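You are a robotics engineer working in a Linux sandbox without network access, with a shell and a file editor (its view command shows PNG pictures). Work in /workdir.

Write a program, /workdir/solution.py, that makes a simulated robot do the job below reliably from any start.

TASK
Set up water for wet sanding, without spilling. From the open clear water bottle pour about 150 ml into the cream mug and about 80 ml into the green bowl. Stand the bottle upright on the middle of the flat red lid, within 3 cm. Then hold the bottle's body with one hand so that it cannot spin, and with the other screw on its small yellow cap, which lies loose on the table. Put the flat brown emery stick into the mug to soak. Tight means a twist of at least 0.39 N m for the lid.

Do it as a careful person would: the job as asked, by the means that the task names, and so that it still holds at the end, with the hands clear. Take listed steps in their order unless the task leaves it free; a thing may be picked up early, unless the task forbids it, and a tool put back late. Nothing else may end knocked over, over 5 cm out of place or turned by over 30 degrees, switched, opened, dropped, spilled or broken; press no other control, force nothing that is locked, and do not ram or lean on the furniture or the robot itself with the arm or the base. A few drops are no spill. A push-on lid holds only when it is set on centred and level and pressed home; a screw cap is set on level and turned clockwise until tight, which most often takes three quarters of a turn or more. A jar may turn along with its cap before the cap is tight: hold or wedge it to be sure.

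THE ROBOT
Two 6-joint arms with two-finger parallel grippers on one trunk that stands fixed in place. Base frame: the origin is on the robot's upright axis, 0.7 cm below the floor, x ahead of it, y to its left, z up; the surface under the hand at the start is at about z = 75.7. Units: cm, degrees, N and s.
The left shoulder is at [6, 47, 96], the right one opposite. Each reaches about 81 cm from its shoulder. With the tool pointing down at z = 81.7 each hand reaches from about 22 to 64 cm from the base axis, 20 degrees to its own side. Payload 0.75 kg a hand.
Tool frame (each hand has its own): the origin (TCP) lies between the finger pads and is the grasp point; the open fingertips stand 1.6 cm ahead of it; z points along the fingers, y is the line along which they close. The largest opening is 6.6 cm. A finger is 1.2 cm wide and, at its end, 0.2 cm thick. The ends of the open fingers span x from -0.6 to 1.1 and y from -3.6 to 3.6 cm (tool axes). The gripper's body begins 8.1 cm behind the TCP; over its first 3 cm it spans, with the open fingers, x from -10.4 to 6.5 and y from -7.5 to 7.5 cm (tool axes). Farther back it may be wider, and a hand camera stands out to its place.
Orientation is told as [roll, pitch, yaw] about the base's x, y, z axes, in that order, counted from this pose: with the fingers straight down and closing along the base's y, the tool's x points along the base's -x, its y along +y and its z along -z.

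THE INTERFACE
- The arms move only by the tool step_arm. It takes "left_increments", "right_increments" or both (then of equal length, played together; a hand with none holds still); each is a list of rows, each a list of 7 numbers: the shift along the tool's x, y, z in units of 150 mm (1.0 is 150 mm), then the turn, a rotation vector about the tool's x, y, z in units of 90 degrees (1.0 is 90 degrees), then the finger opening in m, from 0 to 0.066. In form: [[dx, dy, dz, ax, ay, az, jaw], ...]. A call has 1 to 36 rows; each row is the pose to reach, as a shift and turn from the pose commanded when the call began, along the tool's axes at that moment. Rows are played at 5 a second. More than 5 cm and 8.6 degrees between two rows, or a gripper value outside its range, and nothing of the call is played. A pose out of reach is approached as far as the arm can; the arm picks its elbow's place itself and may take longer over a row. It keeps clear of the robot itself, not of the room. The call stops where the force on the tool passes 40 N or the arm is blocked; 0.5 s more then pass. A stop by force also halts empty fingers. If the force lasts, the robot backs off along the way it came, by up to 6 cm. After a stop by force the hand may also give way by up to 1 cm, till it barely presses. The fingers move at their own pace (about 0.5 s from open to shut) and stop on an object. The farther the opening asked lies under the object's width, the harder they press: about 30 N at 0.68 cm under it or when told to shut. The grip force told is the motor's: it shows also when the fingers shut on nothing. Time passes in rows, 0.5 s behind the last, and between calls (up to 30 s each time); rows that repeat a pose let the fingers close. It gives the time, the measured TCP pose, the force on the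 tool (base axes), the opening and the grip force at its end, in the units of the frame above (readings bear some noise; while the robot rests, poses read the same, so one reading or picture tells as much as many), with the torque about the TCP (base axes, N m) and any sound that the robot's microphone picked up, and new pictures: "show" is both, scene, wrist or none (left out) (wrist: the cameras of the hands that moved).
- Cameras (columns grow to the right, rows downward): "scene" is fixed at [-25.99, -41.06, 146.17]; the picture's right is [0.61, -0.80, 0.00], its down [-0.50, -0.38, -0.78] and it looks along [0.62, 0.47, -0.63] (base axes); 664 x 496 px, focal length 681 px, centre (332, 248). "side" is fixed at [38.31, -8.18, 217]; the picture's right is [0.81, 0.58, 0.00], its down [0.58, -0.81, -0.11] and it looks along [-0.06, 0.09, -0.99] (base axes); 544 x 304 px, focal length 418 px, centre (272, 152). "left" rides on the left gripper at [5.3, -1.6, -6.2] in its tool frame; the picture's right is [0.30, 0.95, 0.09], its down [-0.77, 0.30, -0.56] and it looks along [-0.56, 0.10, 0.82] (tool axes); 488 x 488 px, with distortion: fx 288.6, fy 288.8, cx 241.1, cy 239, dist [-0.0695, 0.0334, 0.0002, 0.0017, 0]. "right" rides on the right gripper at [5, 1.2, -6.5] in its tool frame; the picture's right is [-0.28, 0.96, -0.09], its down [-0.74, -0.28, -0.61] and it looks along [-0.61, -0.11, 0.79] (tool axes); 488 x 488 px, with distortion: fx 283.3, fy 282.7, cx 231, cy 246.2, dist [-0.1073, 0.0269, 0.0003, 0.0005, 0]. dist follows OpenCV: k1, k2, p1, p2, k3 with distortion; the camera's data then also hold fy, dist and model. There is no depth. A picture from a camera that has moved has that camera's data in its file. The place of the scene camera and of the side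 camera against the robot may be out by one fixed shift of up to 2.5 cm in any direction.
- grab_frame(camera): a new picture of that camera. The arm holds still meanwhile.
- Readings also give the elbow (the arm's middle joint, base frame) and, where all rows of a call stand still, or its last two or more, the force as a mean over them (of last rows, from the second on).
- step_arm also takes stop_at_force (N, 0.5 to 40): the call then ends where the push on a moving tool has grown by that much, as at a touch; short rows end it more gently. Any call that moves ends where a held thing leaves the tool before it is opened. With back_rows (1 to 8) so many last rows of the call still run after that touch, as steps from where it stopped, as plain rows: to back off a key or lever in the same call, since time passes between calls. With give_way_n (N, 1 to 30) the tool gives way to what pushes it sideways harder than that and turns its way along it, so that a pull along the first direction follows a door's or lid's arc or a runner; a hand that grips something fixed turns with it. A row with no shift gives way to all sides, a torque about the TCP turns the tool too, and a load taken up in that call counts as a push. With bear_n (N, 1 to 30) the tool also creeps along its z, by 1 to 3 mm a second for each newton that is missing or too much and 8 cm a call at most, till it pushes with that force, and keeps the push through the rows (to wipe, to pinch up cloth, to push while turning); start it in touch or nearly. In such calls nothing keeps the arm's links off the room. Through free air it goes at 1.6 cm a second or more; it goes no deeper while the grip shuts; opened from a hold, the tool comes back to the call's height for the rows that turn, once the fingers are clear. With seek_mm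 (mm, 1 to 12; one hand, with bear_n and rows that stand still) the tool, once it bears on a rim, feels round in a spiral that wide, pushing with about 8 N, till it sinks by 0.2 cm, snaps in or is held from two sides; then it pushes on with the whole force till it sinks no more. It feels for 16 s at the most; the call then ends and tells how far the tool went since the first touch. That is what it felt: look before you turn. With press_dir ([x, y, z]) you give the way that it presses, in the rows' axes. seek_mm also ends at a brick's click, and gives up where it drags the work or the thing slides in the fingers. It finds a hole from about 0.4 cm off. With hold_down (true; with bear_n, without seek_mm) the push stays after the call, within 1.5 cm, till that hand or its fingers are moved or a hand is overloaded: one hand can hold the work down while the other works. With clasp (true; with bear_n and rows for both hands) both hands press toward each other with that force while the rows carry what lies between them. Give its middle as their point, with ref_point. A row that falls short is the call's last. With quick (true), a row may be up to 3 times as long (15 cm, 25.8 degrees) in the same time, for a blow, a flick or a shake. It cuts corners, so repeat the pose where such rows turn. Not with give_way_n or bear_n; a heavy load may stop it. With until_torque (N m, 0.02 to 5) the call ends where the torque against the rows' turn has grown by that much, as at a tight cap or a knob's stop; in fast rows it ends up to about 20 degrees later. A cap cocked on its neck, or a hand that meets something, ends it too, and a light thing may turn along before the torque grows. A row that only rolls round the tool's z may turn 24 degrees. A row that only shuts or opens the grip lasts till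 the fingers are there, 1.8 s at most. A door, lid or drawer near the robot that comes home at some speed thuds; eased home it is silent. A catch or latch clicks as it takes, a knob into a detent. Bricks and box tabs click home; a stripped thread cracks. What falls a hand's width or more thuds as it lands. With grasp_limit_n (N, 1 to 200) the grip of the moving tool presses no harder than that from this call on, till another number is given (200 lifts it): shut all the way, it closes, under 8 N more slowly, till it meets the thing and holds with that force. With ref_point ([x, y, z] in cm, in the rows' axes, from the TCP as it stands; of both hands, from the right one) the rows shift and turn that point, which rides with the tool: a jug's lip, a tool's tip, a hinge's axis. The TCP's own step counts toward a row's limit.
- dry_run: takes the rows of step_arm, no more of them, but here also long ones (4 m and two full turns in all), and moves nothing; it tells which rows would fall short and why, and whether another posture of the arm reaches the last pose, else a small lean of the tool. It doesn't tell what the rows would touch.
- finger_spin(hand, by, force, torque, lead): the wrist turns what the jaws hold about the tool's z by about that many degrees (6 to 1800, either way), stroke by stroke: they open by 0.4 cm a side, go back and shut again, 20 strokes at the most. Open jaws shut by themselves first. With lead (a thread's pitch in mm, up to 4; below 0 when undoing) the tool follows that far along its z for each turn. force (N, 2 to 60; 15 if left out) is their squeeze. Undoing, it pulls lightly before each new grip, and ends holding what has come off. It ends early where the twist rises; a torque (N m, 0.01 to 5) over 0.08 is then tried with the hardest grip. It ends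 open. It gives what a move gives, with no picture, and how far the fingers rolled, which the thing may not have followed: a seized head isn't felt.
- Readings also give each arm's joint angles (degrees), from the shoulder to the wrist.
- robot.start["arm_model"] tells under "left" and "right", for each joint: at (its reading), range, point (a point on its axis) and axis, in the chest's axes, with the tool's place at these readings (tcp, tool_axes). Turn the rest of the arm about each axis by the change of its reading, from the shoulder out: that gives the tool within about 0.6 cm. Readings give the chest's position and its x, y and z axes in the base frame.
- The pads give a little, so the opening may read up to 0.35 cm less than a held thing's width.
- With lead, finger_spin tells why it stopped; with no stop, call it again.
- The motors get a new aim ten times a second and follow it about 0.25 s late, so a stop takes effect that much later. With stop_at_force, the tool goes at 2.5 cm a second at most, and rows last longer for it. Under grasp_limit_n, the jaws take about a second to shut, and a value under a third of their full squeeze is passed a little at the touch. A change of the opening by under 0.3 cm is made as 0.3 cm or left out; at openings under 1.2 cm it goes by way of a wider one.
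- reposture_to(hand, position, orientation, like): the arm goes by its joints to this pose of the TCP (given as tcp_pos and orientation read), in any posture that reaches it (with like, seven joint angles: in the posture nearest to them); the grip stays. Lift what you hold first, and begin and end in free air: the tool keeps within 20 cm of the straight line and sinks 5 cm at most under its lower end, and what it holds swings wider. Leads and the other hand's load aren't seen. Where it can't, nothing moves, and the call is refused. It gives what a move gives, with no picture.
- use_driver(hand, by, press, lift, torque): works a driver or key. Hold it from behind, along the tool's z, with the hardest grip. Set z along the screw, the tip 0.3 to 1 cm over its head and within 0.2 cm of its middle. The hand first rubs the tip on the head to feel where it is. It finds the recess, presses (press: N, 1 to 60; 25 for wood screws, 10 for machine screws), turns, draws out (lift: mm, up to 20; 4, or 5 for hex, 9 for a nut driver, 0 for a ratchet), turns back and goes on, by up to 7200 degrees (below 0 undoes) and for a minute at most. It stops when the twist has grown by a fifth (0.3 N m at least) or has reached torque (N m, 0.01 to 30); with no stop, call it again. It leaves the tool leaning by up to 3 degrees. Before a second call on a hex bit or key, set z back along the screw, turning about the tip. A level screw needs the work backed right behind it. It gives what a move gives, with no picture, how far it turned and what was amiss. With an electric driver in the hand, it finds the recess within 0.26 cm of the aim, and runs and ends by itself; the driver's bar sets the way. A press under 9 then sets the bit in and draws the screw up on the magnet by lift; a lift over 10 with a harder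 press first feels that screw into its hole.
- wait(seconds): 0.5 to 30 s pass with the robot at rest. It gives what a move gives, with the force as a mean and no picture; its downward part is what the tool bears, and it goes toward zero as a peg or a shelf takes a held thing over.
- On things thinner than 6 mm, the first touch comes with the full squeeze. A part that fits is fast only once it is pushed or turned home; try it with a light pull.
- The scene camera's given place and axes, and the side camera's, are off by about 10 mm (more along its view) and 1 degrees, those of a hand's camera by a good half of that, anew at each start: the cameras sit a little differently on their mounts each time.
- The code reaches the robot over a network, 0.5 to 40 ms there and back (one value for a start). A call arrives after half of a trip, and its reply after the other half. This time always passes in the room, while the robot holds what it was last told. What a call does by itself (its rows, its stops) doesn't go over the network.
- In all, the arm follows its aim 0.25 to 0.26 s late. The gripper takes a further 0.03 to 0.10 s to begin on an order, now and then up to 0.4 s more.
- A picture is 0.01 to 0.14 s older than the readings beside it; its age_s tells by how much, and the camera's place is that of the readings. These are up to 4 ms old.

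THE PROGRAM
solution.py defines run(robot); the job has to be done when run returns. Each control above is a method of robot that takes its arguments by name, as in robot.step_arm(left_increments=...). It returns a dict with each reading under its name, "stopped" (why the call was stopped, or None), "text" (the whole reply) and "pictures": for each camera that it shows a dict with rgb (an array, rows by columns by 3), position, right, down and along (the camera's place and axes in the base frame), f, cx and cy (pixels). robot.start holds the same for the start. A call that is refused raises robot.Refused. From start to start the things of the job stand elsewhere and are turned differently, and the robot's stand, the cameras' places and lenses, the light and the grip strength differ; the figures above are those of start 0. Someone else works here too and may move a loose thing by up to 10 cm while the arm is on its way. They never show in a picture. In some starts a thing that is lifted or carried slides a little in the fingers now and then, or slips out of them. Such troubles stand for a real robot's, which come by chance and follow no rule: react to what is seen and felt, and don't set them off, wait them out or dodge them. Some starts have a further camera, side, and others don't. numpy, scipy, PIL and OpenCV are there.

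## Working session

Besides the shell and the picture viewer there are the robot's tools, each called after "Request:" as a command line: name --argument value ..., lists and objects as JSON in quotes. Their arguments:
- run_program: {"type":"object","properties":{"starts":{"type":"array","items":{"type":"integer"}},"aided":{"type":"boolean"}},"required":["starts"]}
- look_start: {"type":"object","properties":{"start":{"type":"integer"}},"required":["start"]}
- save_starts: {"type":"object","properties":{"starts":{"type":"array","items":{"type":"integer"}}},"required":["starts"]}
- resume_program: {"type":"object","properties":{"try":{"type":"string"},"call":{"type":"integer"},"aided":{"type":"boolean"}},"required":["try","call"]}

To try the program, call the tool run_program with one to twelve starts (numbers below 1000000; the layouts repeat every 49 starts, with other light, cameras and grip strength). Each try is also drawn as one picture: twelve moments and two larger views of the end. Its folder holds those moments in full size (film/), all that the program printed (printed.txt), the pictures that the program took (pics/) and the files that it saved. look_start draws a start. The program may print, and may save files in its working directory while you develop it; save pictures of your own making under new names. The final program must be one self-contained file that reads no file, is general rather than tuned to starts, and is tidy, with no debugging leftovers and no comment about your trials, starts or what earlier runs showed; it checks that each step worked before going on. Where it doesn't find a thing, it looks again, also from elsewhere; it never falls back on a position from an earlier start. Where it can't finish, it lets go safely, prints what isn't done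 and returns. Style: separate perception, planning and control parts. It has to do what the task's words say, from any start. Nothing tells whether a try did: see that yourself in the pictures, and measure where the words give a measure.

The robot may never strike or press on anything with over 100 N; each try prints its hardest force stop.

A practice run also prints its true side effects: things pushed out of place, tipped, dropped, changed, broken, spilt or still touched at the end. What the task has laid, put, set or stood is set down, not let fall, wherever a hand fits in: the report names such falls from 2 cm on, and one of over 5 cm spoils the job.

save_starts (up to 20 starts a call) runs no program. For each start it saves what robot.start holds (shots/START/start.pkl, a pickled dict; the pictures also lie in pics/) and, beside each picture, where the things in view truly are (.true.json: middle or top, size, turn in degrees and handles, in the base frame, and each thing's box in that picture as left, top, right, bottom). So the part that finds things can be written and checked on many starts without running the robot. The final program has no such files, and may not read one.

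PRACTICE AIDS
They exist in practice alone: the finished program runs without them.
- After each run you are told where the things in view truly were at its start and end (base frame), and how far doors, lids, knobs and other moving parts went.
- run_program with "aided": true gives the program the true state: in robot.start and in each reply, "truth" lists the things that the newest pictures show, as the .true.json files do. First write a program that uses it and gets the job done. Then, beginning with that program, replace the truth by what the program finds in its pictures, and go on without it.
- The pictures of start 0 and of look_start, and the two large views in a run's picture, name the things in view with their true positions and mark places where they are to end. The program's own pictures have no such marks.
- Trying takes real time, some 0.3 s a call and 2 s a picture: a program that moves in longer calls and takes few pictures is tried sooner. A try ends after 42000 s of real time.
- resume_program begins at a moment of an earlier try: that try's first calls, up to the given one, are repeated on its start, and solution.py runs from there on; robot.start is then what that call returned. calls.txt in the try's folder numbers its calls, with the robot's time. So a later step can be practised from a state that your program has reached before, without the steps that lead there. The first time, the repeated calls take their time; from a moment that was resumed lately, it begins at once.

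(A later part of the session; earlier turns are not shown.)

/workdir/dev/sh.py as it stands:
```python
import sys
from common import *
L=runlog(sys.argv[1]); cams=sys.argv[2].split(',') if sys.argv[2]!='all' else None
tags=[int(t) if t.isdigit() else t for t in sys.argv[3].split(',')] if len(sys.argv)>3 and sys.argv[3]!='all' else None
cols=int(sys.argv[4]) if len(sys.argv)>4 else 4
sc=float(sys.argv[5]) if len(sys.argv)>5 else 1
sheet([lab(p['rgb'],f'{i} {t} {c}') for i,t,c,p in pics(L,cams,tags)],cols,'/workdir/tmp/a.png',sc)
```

```bash
cd /workdir/runs; cat 009*/printed.txt | sed "s/'name': 'water bottle', //; s/'size': .6.4, 6.4, 21.3., //; s/ b=.*jaw/ jaw/; s/, 'foot.*//" | tail -n +12| cut -c1-230; cd ../dev; python3 sh.py 9 left t60,t66,t70,t72,t74,t76,t78,t80,wait,back 4
```

```text
{'centre': [39.0, -1.1, 86.4], 'yaw': -104.0, 'tilt': 0
[12] t=20.6 down r err=[-0.11 -0.02 -0.12] [0.2 0.  0.2] q=[ 55.  36. 115.   0. -47.   1.] jaw=6.6 0.1 
{'centre': [39.0, -1.1, 86.4], 'yaw': -104.0, 'tilt': 0
[13] t=22.1 grip r err=[0.07 0.02 0.06] [ 0.2  0.1 -0. ] q=[ 55.  36. 115.   0. -47.   2.] jaw=5.68 15.0 
{'centre': [39.0, -1.1, 86.4], 'yaw': -103.0, 'tilt': 0
[14] t=24.6 lift r err=[-0.03 -0.15 -1.28] [-1.3  0.9  0.2] q=[ 55.  24. 116.   0. -35.   1.] jaw=5.68 14.2 
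{'centre': [39.0, -1.2, 93.2], 'yaw': -103.0, 'tilt': 1
[15] t=25.7  r err=[ 0.03  0.   -0.03] [-0.  -0.  -0.1] q=[ 55.  20. 115.   1. -30.   1.] jaw=5.68 14.2 
[16] t=28.3  r err=[-0.05 -0.06  0.33] [ 0.   0.2 -0.1] q=[ 68.  48.  71.  66. -30. -54.] jaw=5.68 14.1 
[17] t=33.0 tilt r err=[ 0.06 -0.16 -0.15] [ 0.3  0.2 -0.8] q=[  72.   62.   49.  105.  -52. -143.] jaw=5.7 15.2 
{'centre': [41.2, 13.3, 86.2], 'yaw': -135.0, 'tilt': 59
[18] t=35.4 goto l err=[ 0.05  0.1  -0.41] [0.8 0.4 0.9] q=[ 87. -29. 149. -60.  67. -29.] jaw=6.6 0.1 
[20] t=37.4 t63 r err=[-0.02 -0.13  0.  ] [ 0.4  0.2 -0.3] q=[  72.   63.   47.  106.  -53. -147.] jaw=5.7 15.1 
62.59552375433562 {'centre': [41.0, 13.5, 86.1], 'yaw': -136.0, 'tilt': 62
[22] t=39.3 t66 r err=[ 0.04 -0.01  0.06] [ 0.1  0.2 -0.1] q=[  72.   64.   45.  106.  -55. -151.] jaw=5.7 15.4 
65.84178587339291 {'centre': [41.1, 13.5, 86.0], 'yaw': -138.0, 'tilt': 66
[24] t=41.2 t68 r err=[-0.02 -0.07 -0.24] [0.1 0.2 0.1] q=[  73.   64.   45.  106.  -55. -152.] jaw=5.7 15.1 
67.81911651000964 {'centre': [41.1, 13.4, 85.6], 'yaw': -139.0, 'tilt': 68
[26] t=43.2 t70 r err=[0.   0.1  0.24] [ 0.1 -0.2 -0. ] q=[  73.   65.   43.  106.  -57. -155.] jaw=5.7 15.0 
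69.92218253679857 {'centre': [41.2, 13.4, 85.9], 'yaw': -141.0, 'tilt': 70
[28] t=45.1 t72 r err=[-0.02  0.01 -0.11] [ 0.1  0.1 -0.2] q=[  73.   66.   42.  107.  -58. -158.] jaw=5.7 15.4 
71.90522955831898 {'centre': [41.2, 13.2, 86.0], 'yaw': -143.0, 'tilt': 72
[30] t=47.1 t73 r err=[-0.01 -0.02 -0.3 ] [-0.5  0.1  0.3] q=[  73.   66.   42.  107.  -58. -159.] jaw=5.7 14.7 
73.43648300999587 {'centre': [41.2, 13.2, 86.0], 'yaw': -143.0, 'tilt': 73
[32] t=49.0 t74 r err=[-0.02 -0.13 -0.18] [-0.3  0.2 -0.2] q=[  73.   66.   42.  107.  -59. -160.] jaw=5.7 14.6 
74.23951960266538 {'centre': [41.2, 13.1, 86.2], 'yaw': -144.0, 'tilt': 74
[34] t=51.0 t75 r err=[0.11 0.13 0.47] [ 0.5 -0.2 -0.1] q=[  73.   66.   40.  107.  -60. -162.] jaw=5.7 15.2 
74.63628482627156 {'centre': [41.4, 13.3, 87.0], 'yaw': -145.0, 'tilt': 74
[36] t=52.9 t76 r err=[-0.14 -0.   -0.22] [-0.6  0.1  0.3] q=[  73.   66.   41.  107.  -60. -163.] jaw=5.7 14.8 
76.48749482512457 {'centre': [41.2, 13.1, 86.6], 'yaw': -146.0, 'tilt': 76
[38] t=54.9 t77 r err=[-0.06 -0.1  -0.14] [ 0.2  0.2 -0.2] q=[  73.   66.   40.  107.  -61. -163.] jaw=5.7 15.4 
76.72291824050787 {'centre': [41.2, 13.0, 86.9], 'yaw': -147.0, 'tilt': 76
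[40] t=56.8 t78 r err=[ 0.02 -0.02  0.17] [ 0.5 -0.1  0. ] q=[  73.   66.   40.  107.  -61. -165.] jaw=5.7 14.8 
77.57268998278397 {'centre': [41.3, 13.0, 87.3], 'yaw': -147.0, 'tilt': 77
[42] t=58.8 t79 r err=[0.06 0.08 0.13] [ 0.2 -0.1 -0.1] q=[  73.   67.   38.  107.  -62. -167.] jaw=5.7 15.3 
78.84286954517756 {'centre': [41.4, 13.1, 87.5], 'yaw': -148.0, 'tilt': 78
[44] t=60.7 t80 r err=[-0.02 -0.12 -0.22] [-0.4 -0.  -0.2] q=[  73.   67.   38.  107.  -63. -168.] jaw=5.7 15.0 
80.36885070836948 {'centre': [41.2, 12.9, 87.3], 'yaw': -149.0, 'tilt': 80
{'name': 'mug', 'centre': [36.8, 25.7, 80.5], 'size': [11.6, 7.8, 9.5], 'yaw': 101.0, 'tilt': 0
: 5.7
right_finger_force: 15.0
right_joint angles: [73.4, 66.8, 0.0, 38.0, 107.3, -62.6, -168.0]
right_elbow: [14.51, -18.3, 102.4]
right joints allow a turn about the tool's z of: [340.0, 0.0]
chest position: [-0.01, 0.02, 96.0]
chest axes: [[1.0, 0.0, -0.0001], [0.0, 1.0, 0.0], [0.0001, 0.0, 1.0]]
[54] t=69.7 back r err=[ 0.54 -2.29 -7.69] [-69.2 -25.1   0.5] q=[  73.   67.   42.  107.  -58. -159.] jaw=5.7 14.2 stopped in row 5 (right hand): the force on the tool passed its limit at 40 N (the readings are from after the sto
                                                                                                                                                                                                                                      
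```

View /workdir/tmp/a.png

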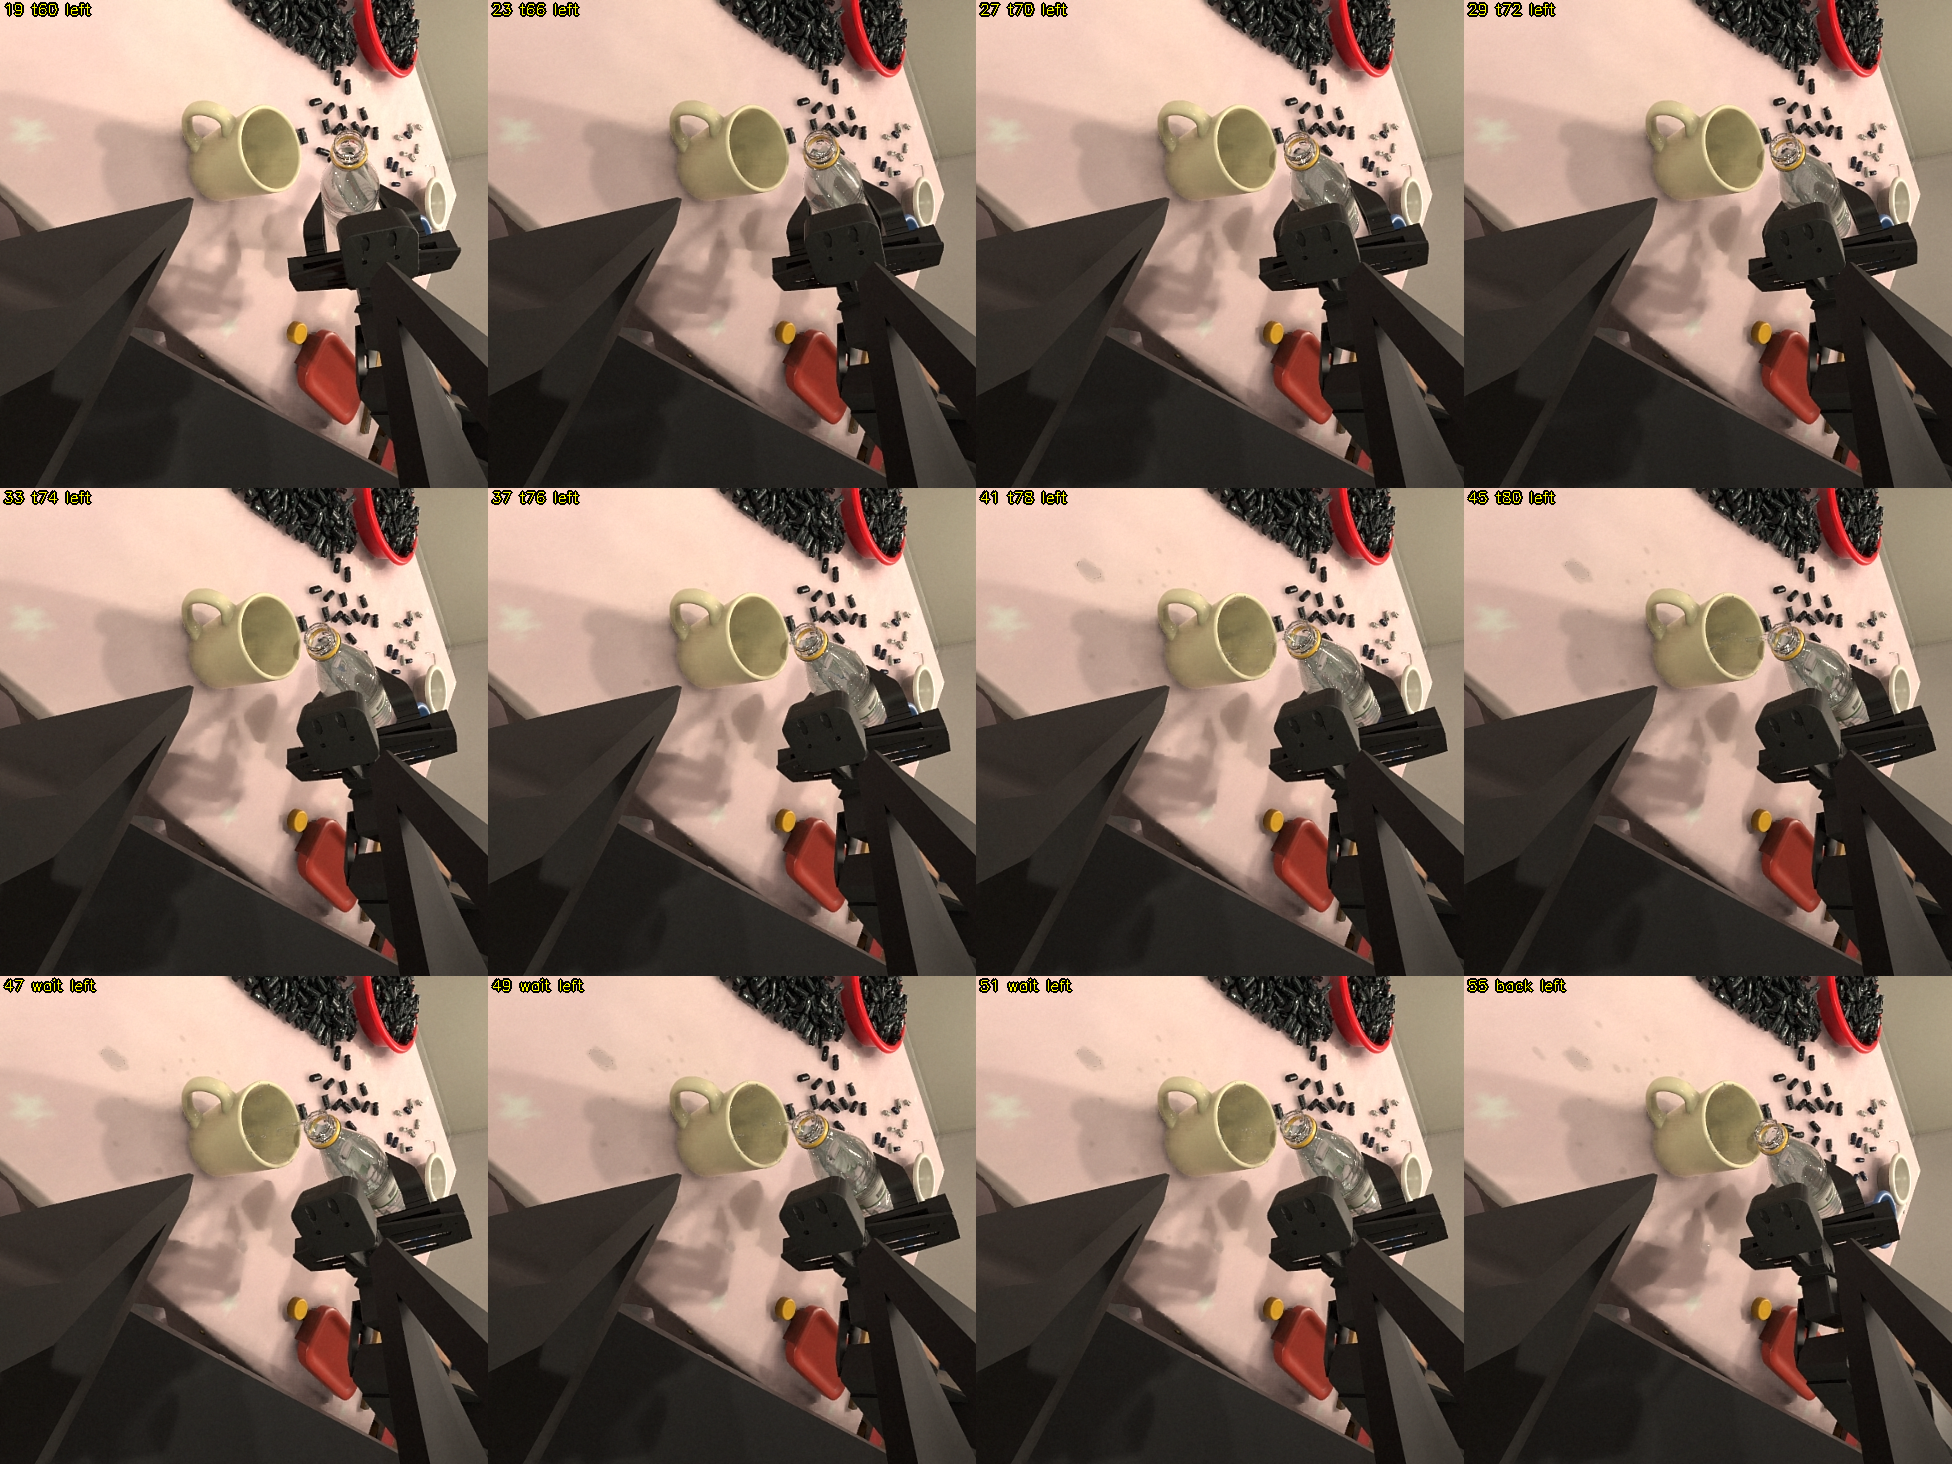

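```bash
cd /workdir; ls dev src runs; cat src/00_head.py src/10_geometry.py; cat dev/ylib.py dev/e5.py
```

```text
dev:
common.py
e1.py
e2.py
e3.py
e4.py
e5.py
edge.py
fing.pkl
fing.py
fing2.py
fing3.py
objs.py
sh.py
t1.py
t2.py
t3.py
t4.py
t5.py
t6.py
t7.py
t8.py
views.pkl
xlib.py
ylib.py

runs:
004_start0
005_start0
006_start0
007_start0
007_start4
007_start7
008_start0
009_start0

src:
00_head.py
10_geometry.py
import copy
import itertools

import cv2
import numpy as np
from numpy.linalg import inv, norm
from scipy import ndimage
from scipy.spatial.transform import Rotation

# ---------------------------------------------------------------- geometry

EX, EY, EZ = np.eye(3)
TOOL_DOWN = np.diag([-1.0, 1.0, -1.0])
MIRROR = {"left": -1, "right": 1}
OTHER = {"left": "right", "right": "left"}


class Failed(Exception):
    """A step of the job could not be done."""


def unit(v):
    v = np.asarray(v, float)
    return v / np.maximum(norm(v, axis=-1, keepdims=True), 1e-12)


def turn(axis, degrees):
    """Rotation matrices about one axis, for one angle or an array of them."""
    x, y, z = unit(axis)
    k = np.array([[0, -z, y], [z, 0, -x], [-y, x, 0]])
    a = np.radians(degrees)[..., None, None]
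    return np.eye(3) + np.sin(a) * k + (1 - np.cos(a)) * (k @ k)


def turn_by(vector):
    return turn(vector, norm(vector))


def turn_of(matrix):
    return Rotation.from_matrix(matrix).as_rotvec(degrees=True)


def angle_between(a, b):
    return np.degrees(np.arctan2(norm(np.cross(a, b)), np.dot(a, b)))


def turn_onto(a, b):
    """The shortest rotation that takes direction a to direction b."""
    return turn(np.cross(a, b), angle_between(a, b))


def heading(v):
    return np.degrees(np.arctan2(v[1], v[0]))


def pose(position=(0, 0, 0), axes=np.eye(3)):
    position, axes = np.asarray(position, float), np.asarray(axes, float)
    out = np.zeros(np.broadcast_shapes(position.shape[:-1], axes.shape[:-2]) + (4, 4))
    out[..., :3, :3], out[..., :3, 3], out[..., 3, 3] = axes, position, 1
    return out


def small_pose(x):
    return pose(x[:3], turn_by(x[3:6]))


def shifted(frame, by):
    return pose(frame[..., :3, 3] + by, frame[..., :3, :3])


def carry(frame, points):
    """Points given in a frame (or in each of many), told in the frame's parent."""
    points = np.asarray(points, float)
    if points.ndim == 1:
        return frame[..., :3, :3] @ points + frame[..., :3, 3]
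    return points @ np.swapaxes(frame[..., :3, :3], -1, -2) + frame[..., None, :3, 3]


def tool_axes(azimuth, pitch, roll=0.0):
    """Fingers toward an azimuth, pitched down; with no roll the hand camera is underneath."""
    return turn(EZ, azimuth) @ turn(EY, 90.0 + pitch) @ turn(EZ, roll)


def straight(a, b, step=2.0, step_degrees=5.0):
    """Poses on the straight way from a (left out) to b."""
    shift, spin = b[:3, 3] - a[:3, 3], turn_of(b[:3, :3] @ a[:3, :3].T)
    count = int(max(1, np.ceil(norm(shift) / step), np.ceil(norm(spin) / step_degrees)))
    t = np.arange(1, count + 1) / count
    return pose(a[:3, 3] + t[:, None] * shift, turn(spin, t * norm(spin)) @ a[:3, :3])


def through(frames, step=2.0, step_degrees=5.0):
    return np.concatenate([straight(a, b, step, step_degrees) for a, b in zip(frames, frames[1:])])


def circle(radius, height, count=48):
    a = np.linspace(0, 2 * np.pi, count, endpoint=False)
    return np.c_[radius * np.cos(a), radius * np.sin(a), np.full(count, height)]


class Kinematics:
    """One arm: waist, shoulder, elbow and a roll-pitch-roll wrist."""

    def __init__(self, side, start):
        model = start["arm_model"][side]
        points = np.array(model["point"])
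        self.mirror = MIRROR[side]
        self.shoulder = points[1] + np.round(start["chest position"], 1)
        upper = points[3] - points[1]
        self.upper, self.fore = norm(upper), norm(points[5] - points[3])
        self.hand = norm(model["tcp"] - points[5])
        outward = turn(EZ, self.mirror * model["at"][0]) @ EX
        self.crook = np.degrees(np.arctan2(upper @ outward, upper[2])) - model["at"][1]
        self.low, self.high = np.delete(model["range"], 2, axis=0).T

    def links(self, q):
        """Elbow, wrist and tool pose for joint angles q."""
        q, m = np.moveaxis(np.asarray(q, float), -1, 0), self.mirror
        waist = turn(EZ, m * q[0])
        elbow = self.shoulder + (waist @ turn(EY, q[1] + self.crook))[..., 2] * self.upper
        forearm = waist @ turn(EY, q[1] + q[2])
        wrist = elbow + forearm[..., 2] * self.fore
        axes = forearm @ turn(EZ, m * q[3]) @ turn(EY, q[4]) @ turn(EZ, m * q[5])
        return elbow, wrist, pose(wrist + axes[..., 2] * self.hand, axes)

    def forward(self, q):
        return self.links(q)[2]

    def inverse(self, tool, bend):
        """Joint angles with the wrist bent to the side `bend` (+1 or -1); NaN where out of reach."""
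        axes = tool[..., :3, :3]
        x, y, z = np.moveaxis(tool[..., :3, 3] - axes[..., 2] * self.hand - self.shoulder, -1, 0)
        far = np.sqrt(x * x + y * y + z * z)
        waist, lean = np.degrees(np.arctan2(y, x)), np.degrees(np.arccos(z / far))
        with np.errstate(invalid="ignore"):
            upper = lean - np.degrees(np.arccos((self.upper**2 + far**2 - self.fore**2) / (2 * self.upper * far)))
            fore = lean + np.degrees(np.arccos((self.fore**2 + far**2 - self.upper**2) / (2 * self.fore * far)))
        w = np.swapaxes(turn(EZ, waist) @ turn(EY, fore), -1, -2) @ axes
        first = np.degrees(np.arctan2(bend * w[..., 1, 2], bend * w[..., 0, 2]))
        pitch = bend * np.degrees(np.arccos(np.clip(w[..., 2, 2], -1, 1)))
        last = np.degrees(np.arctan2(bend * w[..., 2, 1], -bend * w[..., 2, 0]))
        m, shoulder = self.mirror, upper - self.crook
        return np.stack([m * waist, shoulder, fore - shoulder, m * first, pitch, m * last], axis=-1)

    def margin(self, q):
        """Degrees left to the nearest joint limit; very negative where out of reach."""
        return np.nan_to_num(np.minimum(q - self.low, self.high - q), nan=-99.0).min(axis=-1)


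import pickle
np.set_printoptions(suppress=True,precision=2,linewidth=200)
CAL={'left':([0.95,0.62,0.05,-1.57,-2.17,-1.18],[-0.38,0.08,0.02,0.02,-0.52,0]),'right':([0.02,0.55,-0.12,0.03,1.27,-1.52],[0.41,-0.13,0.18,0.17,-0.17,0])}
PLAY=np.array([.07,1.0,.28,0.0,.1,.1])
class Link:
    def __init__(s,robot):
        s.r=robot; s.last=robot.start; s.log=[('start',{},robot.start)]; s.truth={}; s.upd(robot.start)
    def upd(s,o):
        for t in o.get('truth') or []:
            n=t['name']
            if n=='lid': n='cap' if t['size'][0]<6 else 'lid'
            n={'water bottle':'bottle','emery stick':'stick'}.get(n,n)
            if n=='bowl' and n in s.truth and norm(np.subtract(t['centre'],s.truth[n]['centre']))>11: continue
            s.truth[n]=t
    def call(s,name,tag='',**k):
        o=getattr(s.r,name)(**k); s.log.append((name,dict(k,tag=tag),o)); s.upd(o)
        if 'left_tcp_pos' in o: s.last=o
        return o
    def grab(s,c,tag=''): return s.call('grab_frame',tag=tag,camera=c)
class A:
    def __init__(s,b,h):
        s.b=b; s.h=h; s.k=Kinematics(h,b.r.start); s.off=np.array(CAL[h][0]); s.base=pose(s.k.shoulder)@small_pose(np.array(CAL[h][1]))@pose(-s.k.shoulder)
        s.jaw=b.last[h+'_opening']; s.sync(); s.bias=np.zeros(6)
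        if s.jaw<6.45: s.jaw=5.6
    def sync(s): s.cmd=s.q(); s.y=s.cmd.copy()
    def read(s): o=s.b.last; return pose(o[s.h+'_tcp_pos'],Rotation.from_euler('xyz',o[s.h+'_orientation'],degrees=True).as_matrix()@TOOL_DOWN)
    def q(s): return np.delete(np.array(s.b.last[s.h+'_joint angles']),2)
    def T(s): return s.base@s.k.forward(s.q()+s.off)
    def ik(s,T,bend=None): return s.k.inverse(inv(s.base)@T,bend or np.sign(s.q()[4]+s.off[4]))-s.off
    def rep(s,tag,T):
        o=s.b.last;h=s.h;N=s.T()
        print(f"[{len(s.b.log)-1}] t={o['clock']} {tag} {h[0]} err={N[:3,3]-T[:3,3]} {turn_of(N[:3,:3]@T[:3,:3].T).round(1)} q={s.q().round()} b={s.bias.round(1)} F={o[h+'_wrist_force']} jaw={o[h+'_opening']} {o[h+'_finger_force']}",o['stopped'] or '')
    def goto(s,T,bend=None,tag='goto'):
        Q=[s.ik(T,b) for b in((1,-1) if bend is None else (bend,))]; q=min([q for q in Q if s.k.margin(q)>0],key=lambda q:abs(q[3]))
        s.joint(q); s.rep(tag,T)
    def joint(s,q):
        F=s.k.forward(q)
        s.b.call('reposture_to',hand=s.h,position=F[:3,3].tolist(),orientation=Rotation.from_matrix(F[:3,:3]@TOOL_DOWN).as_euler('xyz',degrees=True).tolist(),like=np.insert(q,2,0).tolist())
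        s.y=np.clip(s.y,q-PLAY,q+PLAY); s.cmd=q; s.bias=s.y-s.q()
    def follow(s,P,tag='',jaw=None,hold=1,**k):
        if jaw is not None: s.jaw=jaw
        Q=s.ik(P); C=[]; y=s.y.copy(); c=s.cmd.copy()
        for q in Q+s.bias:
            d=q-y; mv=np.abs(d)>.04; c=np.where(mv,q+np.sign(d)*PLAY,c); y=np.where(mv,q,y); C.append(c)
        C+=[c]*hold; show=k.pop('show',None)
        for i in range(0,len(C),36):
            part=np.array(C[i:i+36]); D=inv(s.k.forward(s.cmd))@s.k.forward(part)
            rows=np.c_[D[:,:3,3]/15,turn_of(D[:,:3,:3])/90,np.full(len(D),min(s.jaw/100,.066))].tolist()
            kk=dict(k,show=show) if show and i+36>=len(C) else k
            o=s.b.call('step_arm',tag=tag,**{s.h+'_increments':rows},**kk); s.cmd=part[-1]
            if o['stopped']: s.sync(); y=s.y; break
        s.y=y; s.bias=s.bias+np.array([1,1,1,.6,.6,.6])*(s.y-s.q()-s.bias); s.rep(tag,P[-1]); return o
    def line(s,T,v=2,w=5,**k): return s.follow(straight(s.T(),T,v,w),**k)
    def settle(s,T,n=3,tol=.12):
        for i in range(n):
            if norm(s.T()[:3,3]-T[:3,3])<tol: break
            s.line(T,tag='settle')
    def grip(s,jaw,tag='grip',n=4,**k):
        s.jaw=jaw; T=s.T(); s.b.call('step_arm',tag=tag,**{s.h+'_increments':[[0,0,0,0,0,0,min(jaw/100,.066)]]*n},**k); s.rep(tag,T)
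    def look(s,target,az,pitch,roll,dist,aim=18):
        R=tool_axes(az,pitch,roll); d=R@unit([-np.sin(np.radians(aim)),-.15*MIRROR[s.h],np.cos(np.radians(aim))])
        return pose(np.array(target)-d*dist-R@[5,1.4*MIRROR[s.h],-6.4],R)
def mugc(t):
    a=np.radians(t['yaw']); return np.array([*(np.array(t['centre'][:2])-1.9*np.array([np.cos(a),np.sin(a)])),t['foot_top_z'][1]])
def run(robot):
    b=Link(robot)
    try: main(b,A(b,'left'),A(b,'right'))
    except Exception:
        import traceback; print(traceback.format_exc())
    pickle.dump(b.log,open('log.pkl','wb')); print(' '*1500)
def main(b,o,l):
    z0=75.7; B=np.array([39,-1.1,z0]); M=np.array([37.16,23.83,85.2])
    az=heading(B-l.k.shoulder); R=tool_axes(az,15)
    o.line(shifted(o.T(),[0,12,8])); l.line(shifted(l.T(),[0,0,5]))
    o.joint(np.array([0,-10,90,0,90,0.]))
    G=pose(B+[0,0,10],R); f=turn(EZ,az)@EX
    l.goto(shifted(G,-f*9+[0,0,10]),-1)
    l.line(shifted(G,-f*7+[0,0,7]),show='wrist',tag='pre')
    l.line(shifted(G,[0,0,7]),v=1,show='wrist',tag='in'); l.settle(shifted(G,[0,0,7]))
    for z in (4,2,0):
        l.line(shifted(G,[0,0,z]),v=.5,show='wrist',tag='down'); print(b.truth['bottle'])
    l.grip(5.35,show='wrist'); print(b.truth['bottle'])
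    H=inv(l.T())@pose(B,turn(EZ,az))
    l.line(shifted(G,[0,0,8]),v=1,show='wrist',tag='lift'); print(b.truth['bottle'])
    def P(th):
        Rb=turn(EZ,psi)@turn(EY,th); up=np.interp(th,[0,45,70],[18,9,3]); back=np.interp(th,[0,45,62],[9,5,1])
        lip=M+[0,0,up]-back*(turn(EZ,psi)@EX)
        return pose(lip-Rb@[1.1,0,21.3],Rb@turn(EZ,phi))@inv(H)
    psi=111; phi=-70
    T0=P(0); l.line(shifted(l.T(),[0,0,3])); l.line(T0)
    l.follow(np.array([P(t) for t in np.arange(3,61,3)]),tag='tilt',show='both'); print(b.truth['bottle'])
    o.goto(o.look(M+[1,-4,0],-10,35,140,30)); b.grab(o.h,'t60')
    for th in (63,66,68,70,72,73,74,75,76,77,78,79,80):
        l.follow(P(th)[None],hold=6,tag=f't{th}',show='wrist'); b.grab(o.h,f't{th}'); print(angle_between((l.T()@H)[:3,2],EZ),b.truth['bottle'])
    print(b.truth['mug']); print(b.last['text'][-300:])
    for i in range(3):
        b.call('wait',seconds=2); b.grab(o.h,'wait')
    b.grab('scene'); b.grab('side')
    l.follow(np.array([P(t) for t in np.arange(78,-1,-3)]),tag='back',show='both'); b.grab(o.h,'back')
```

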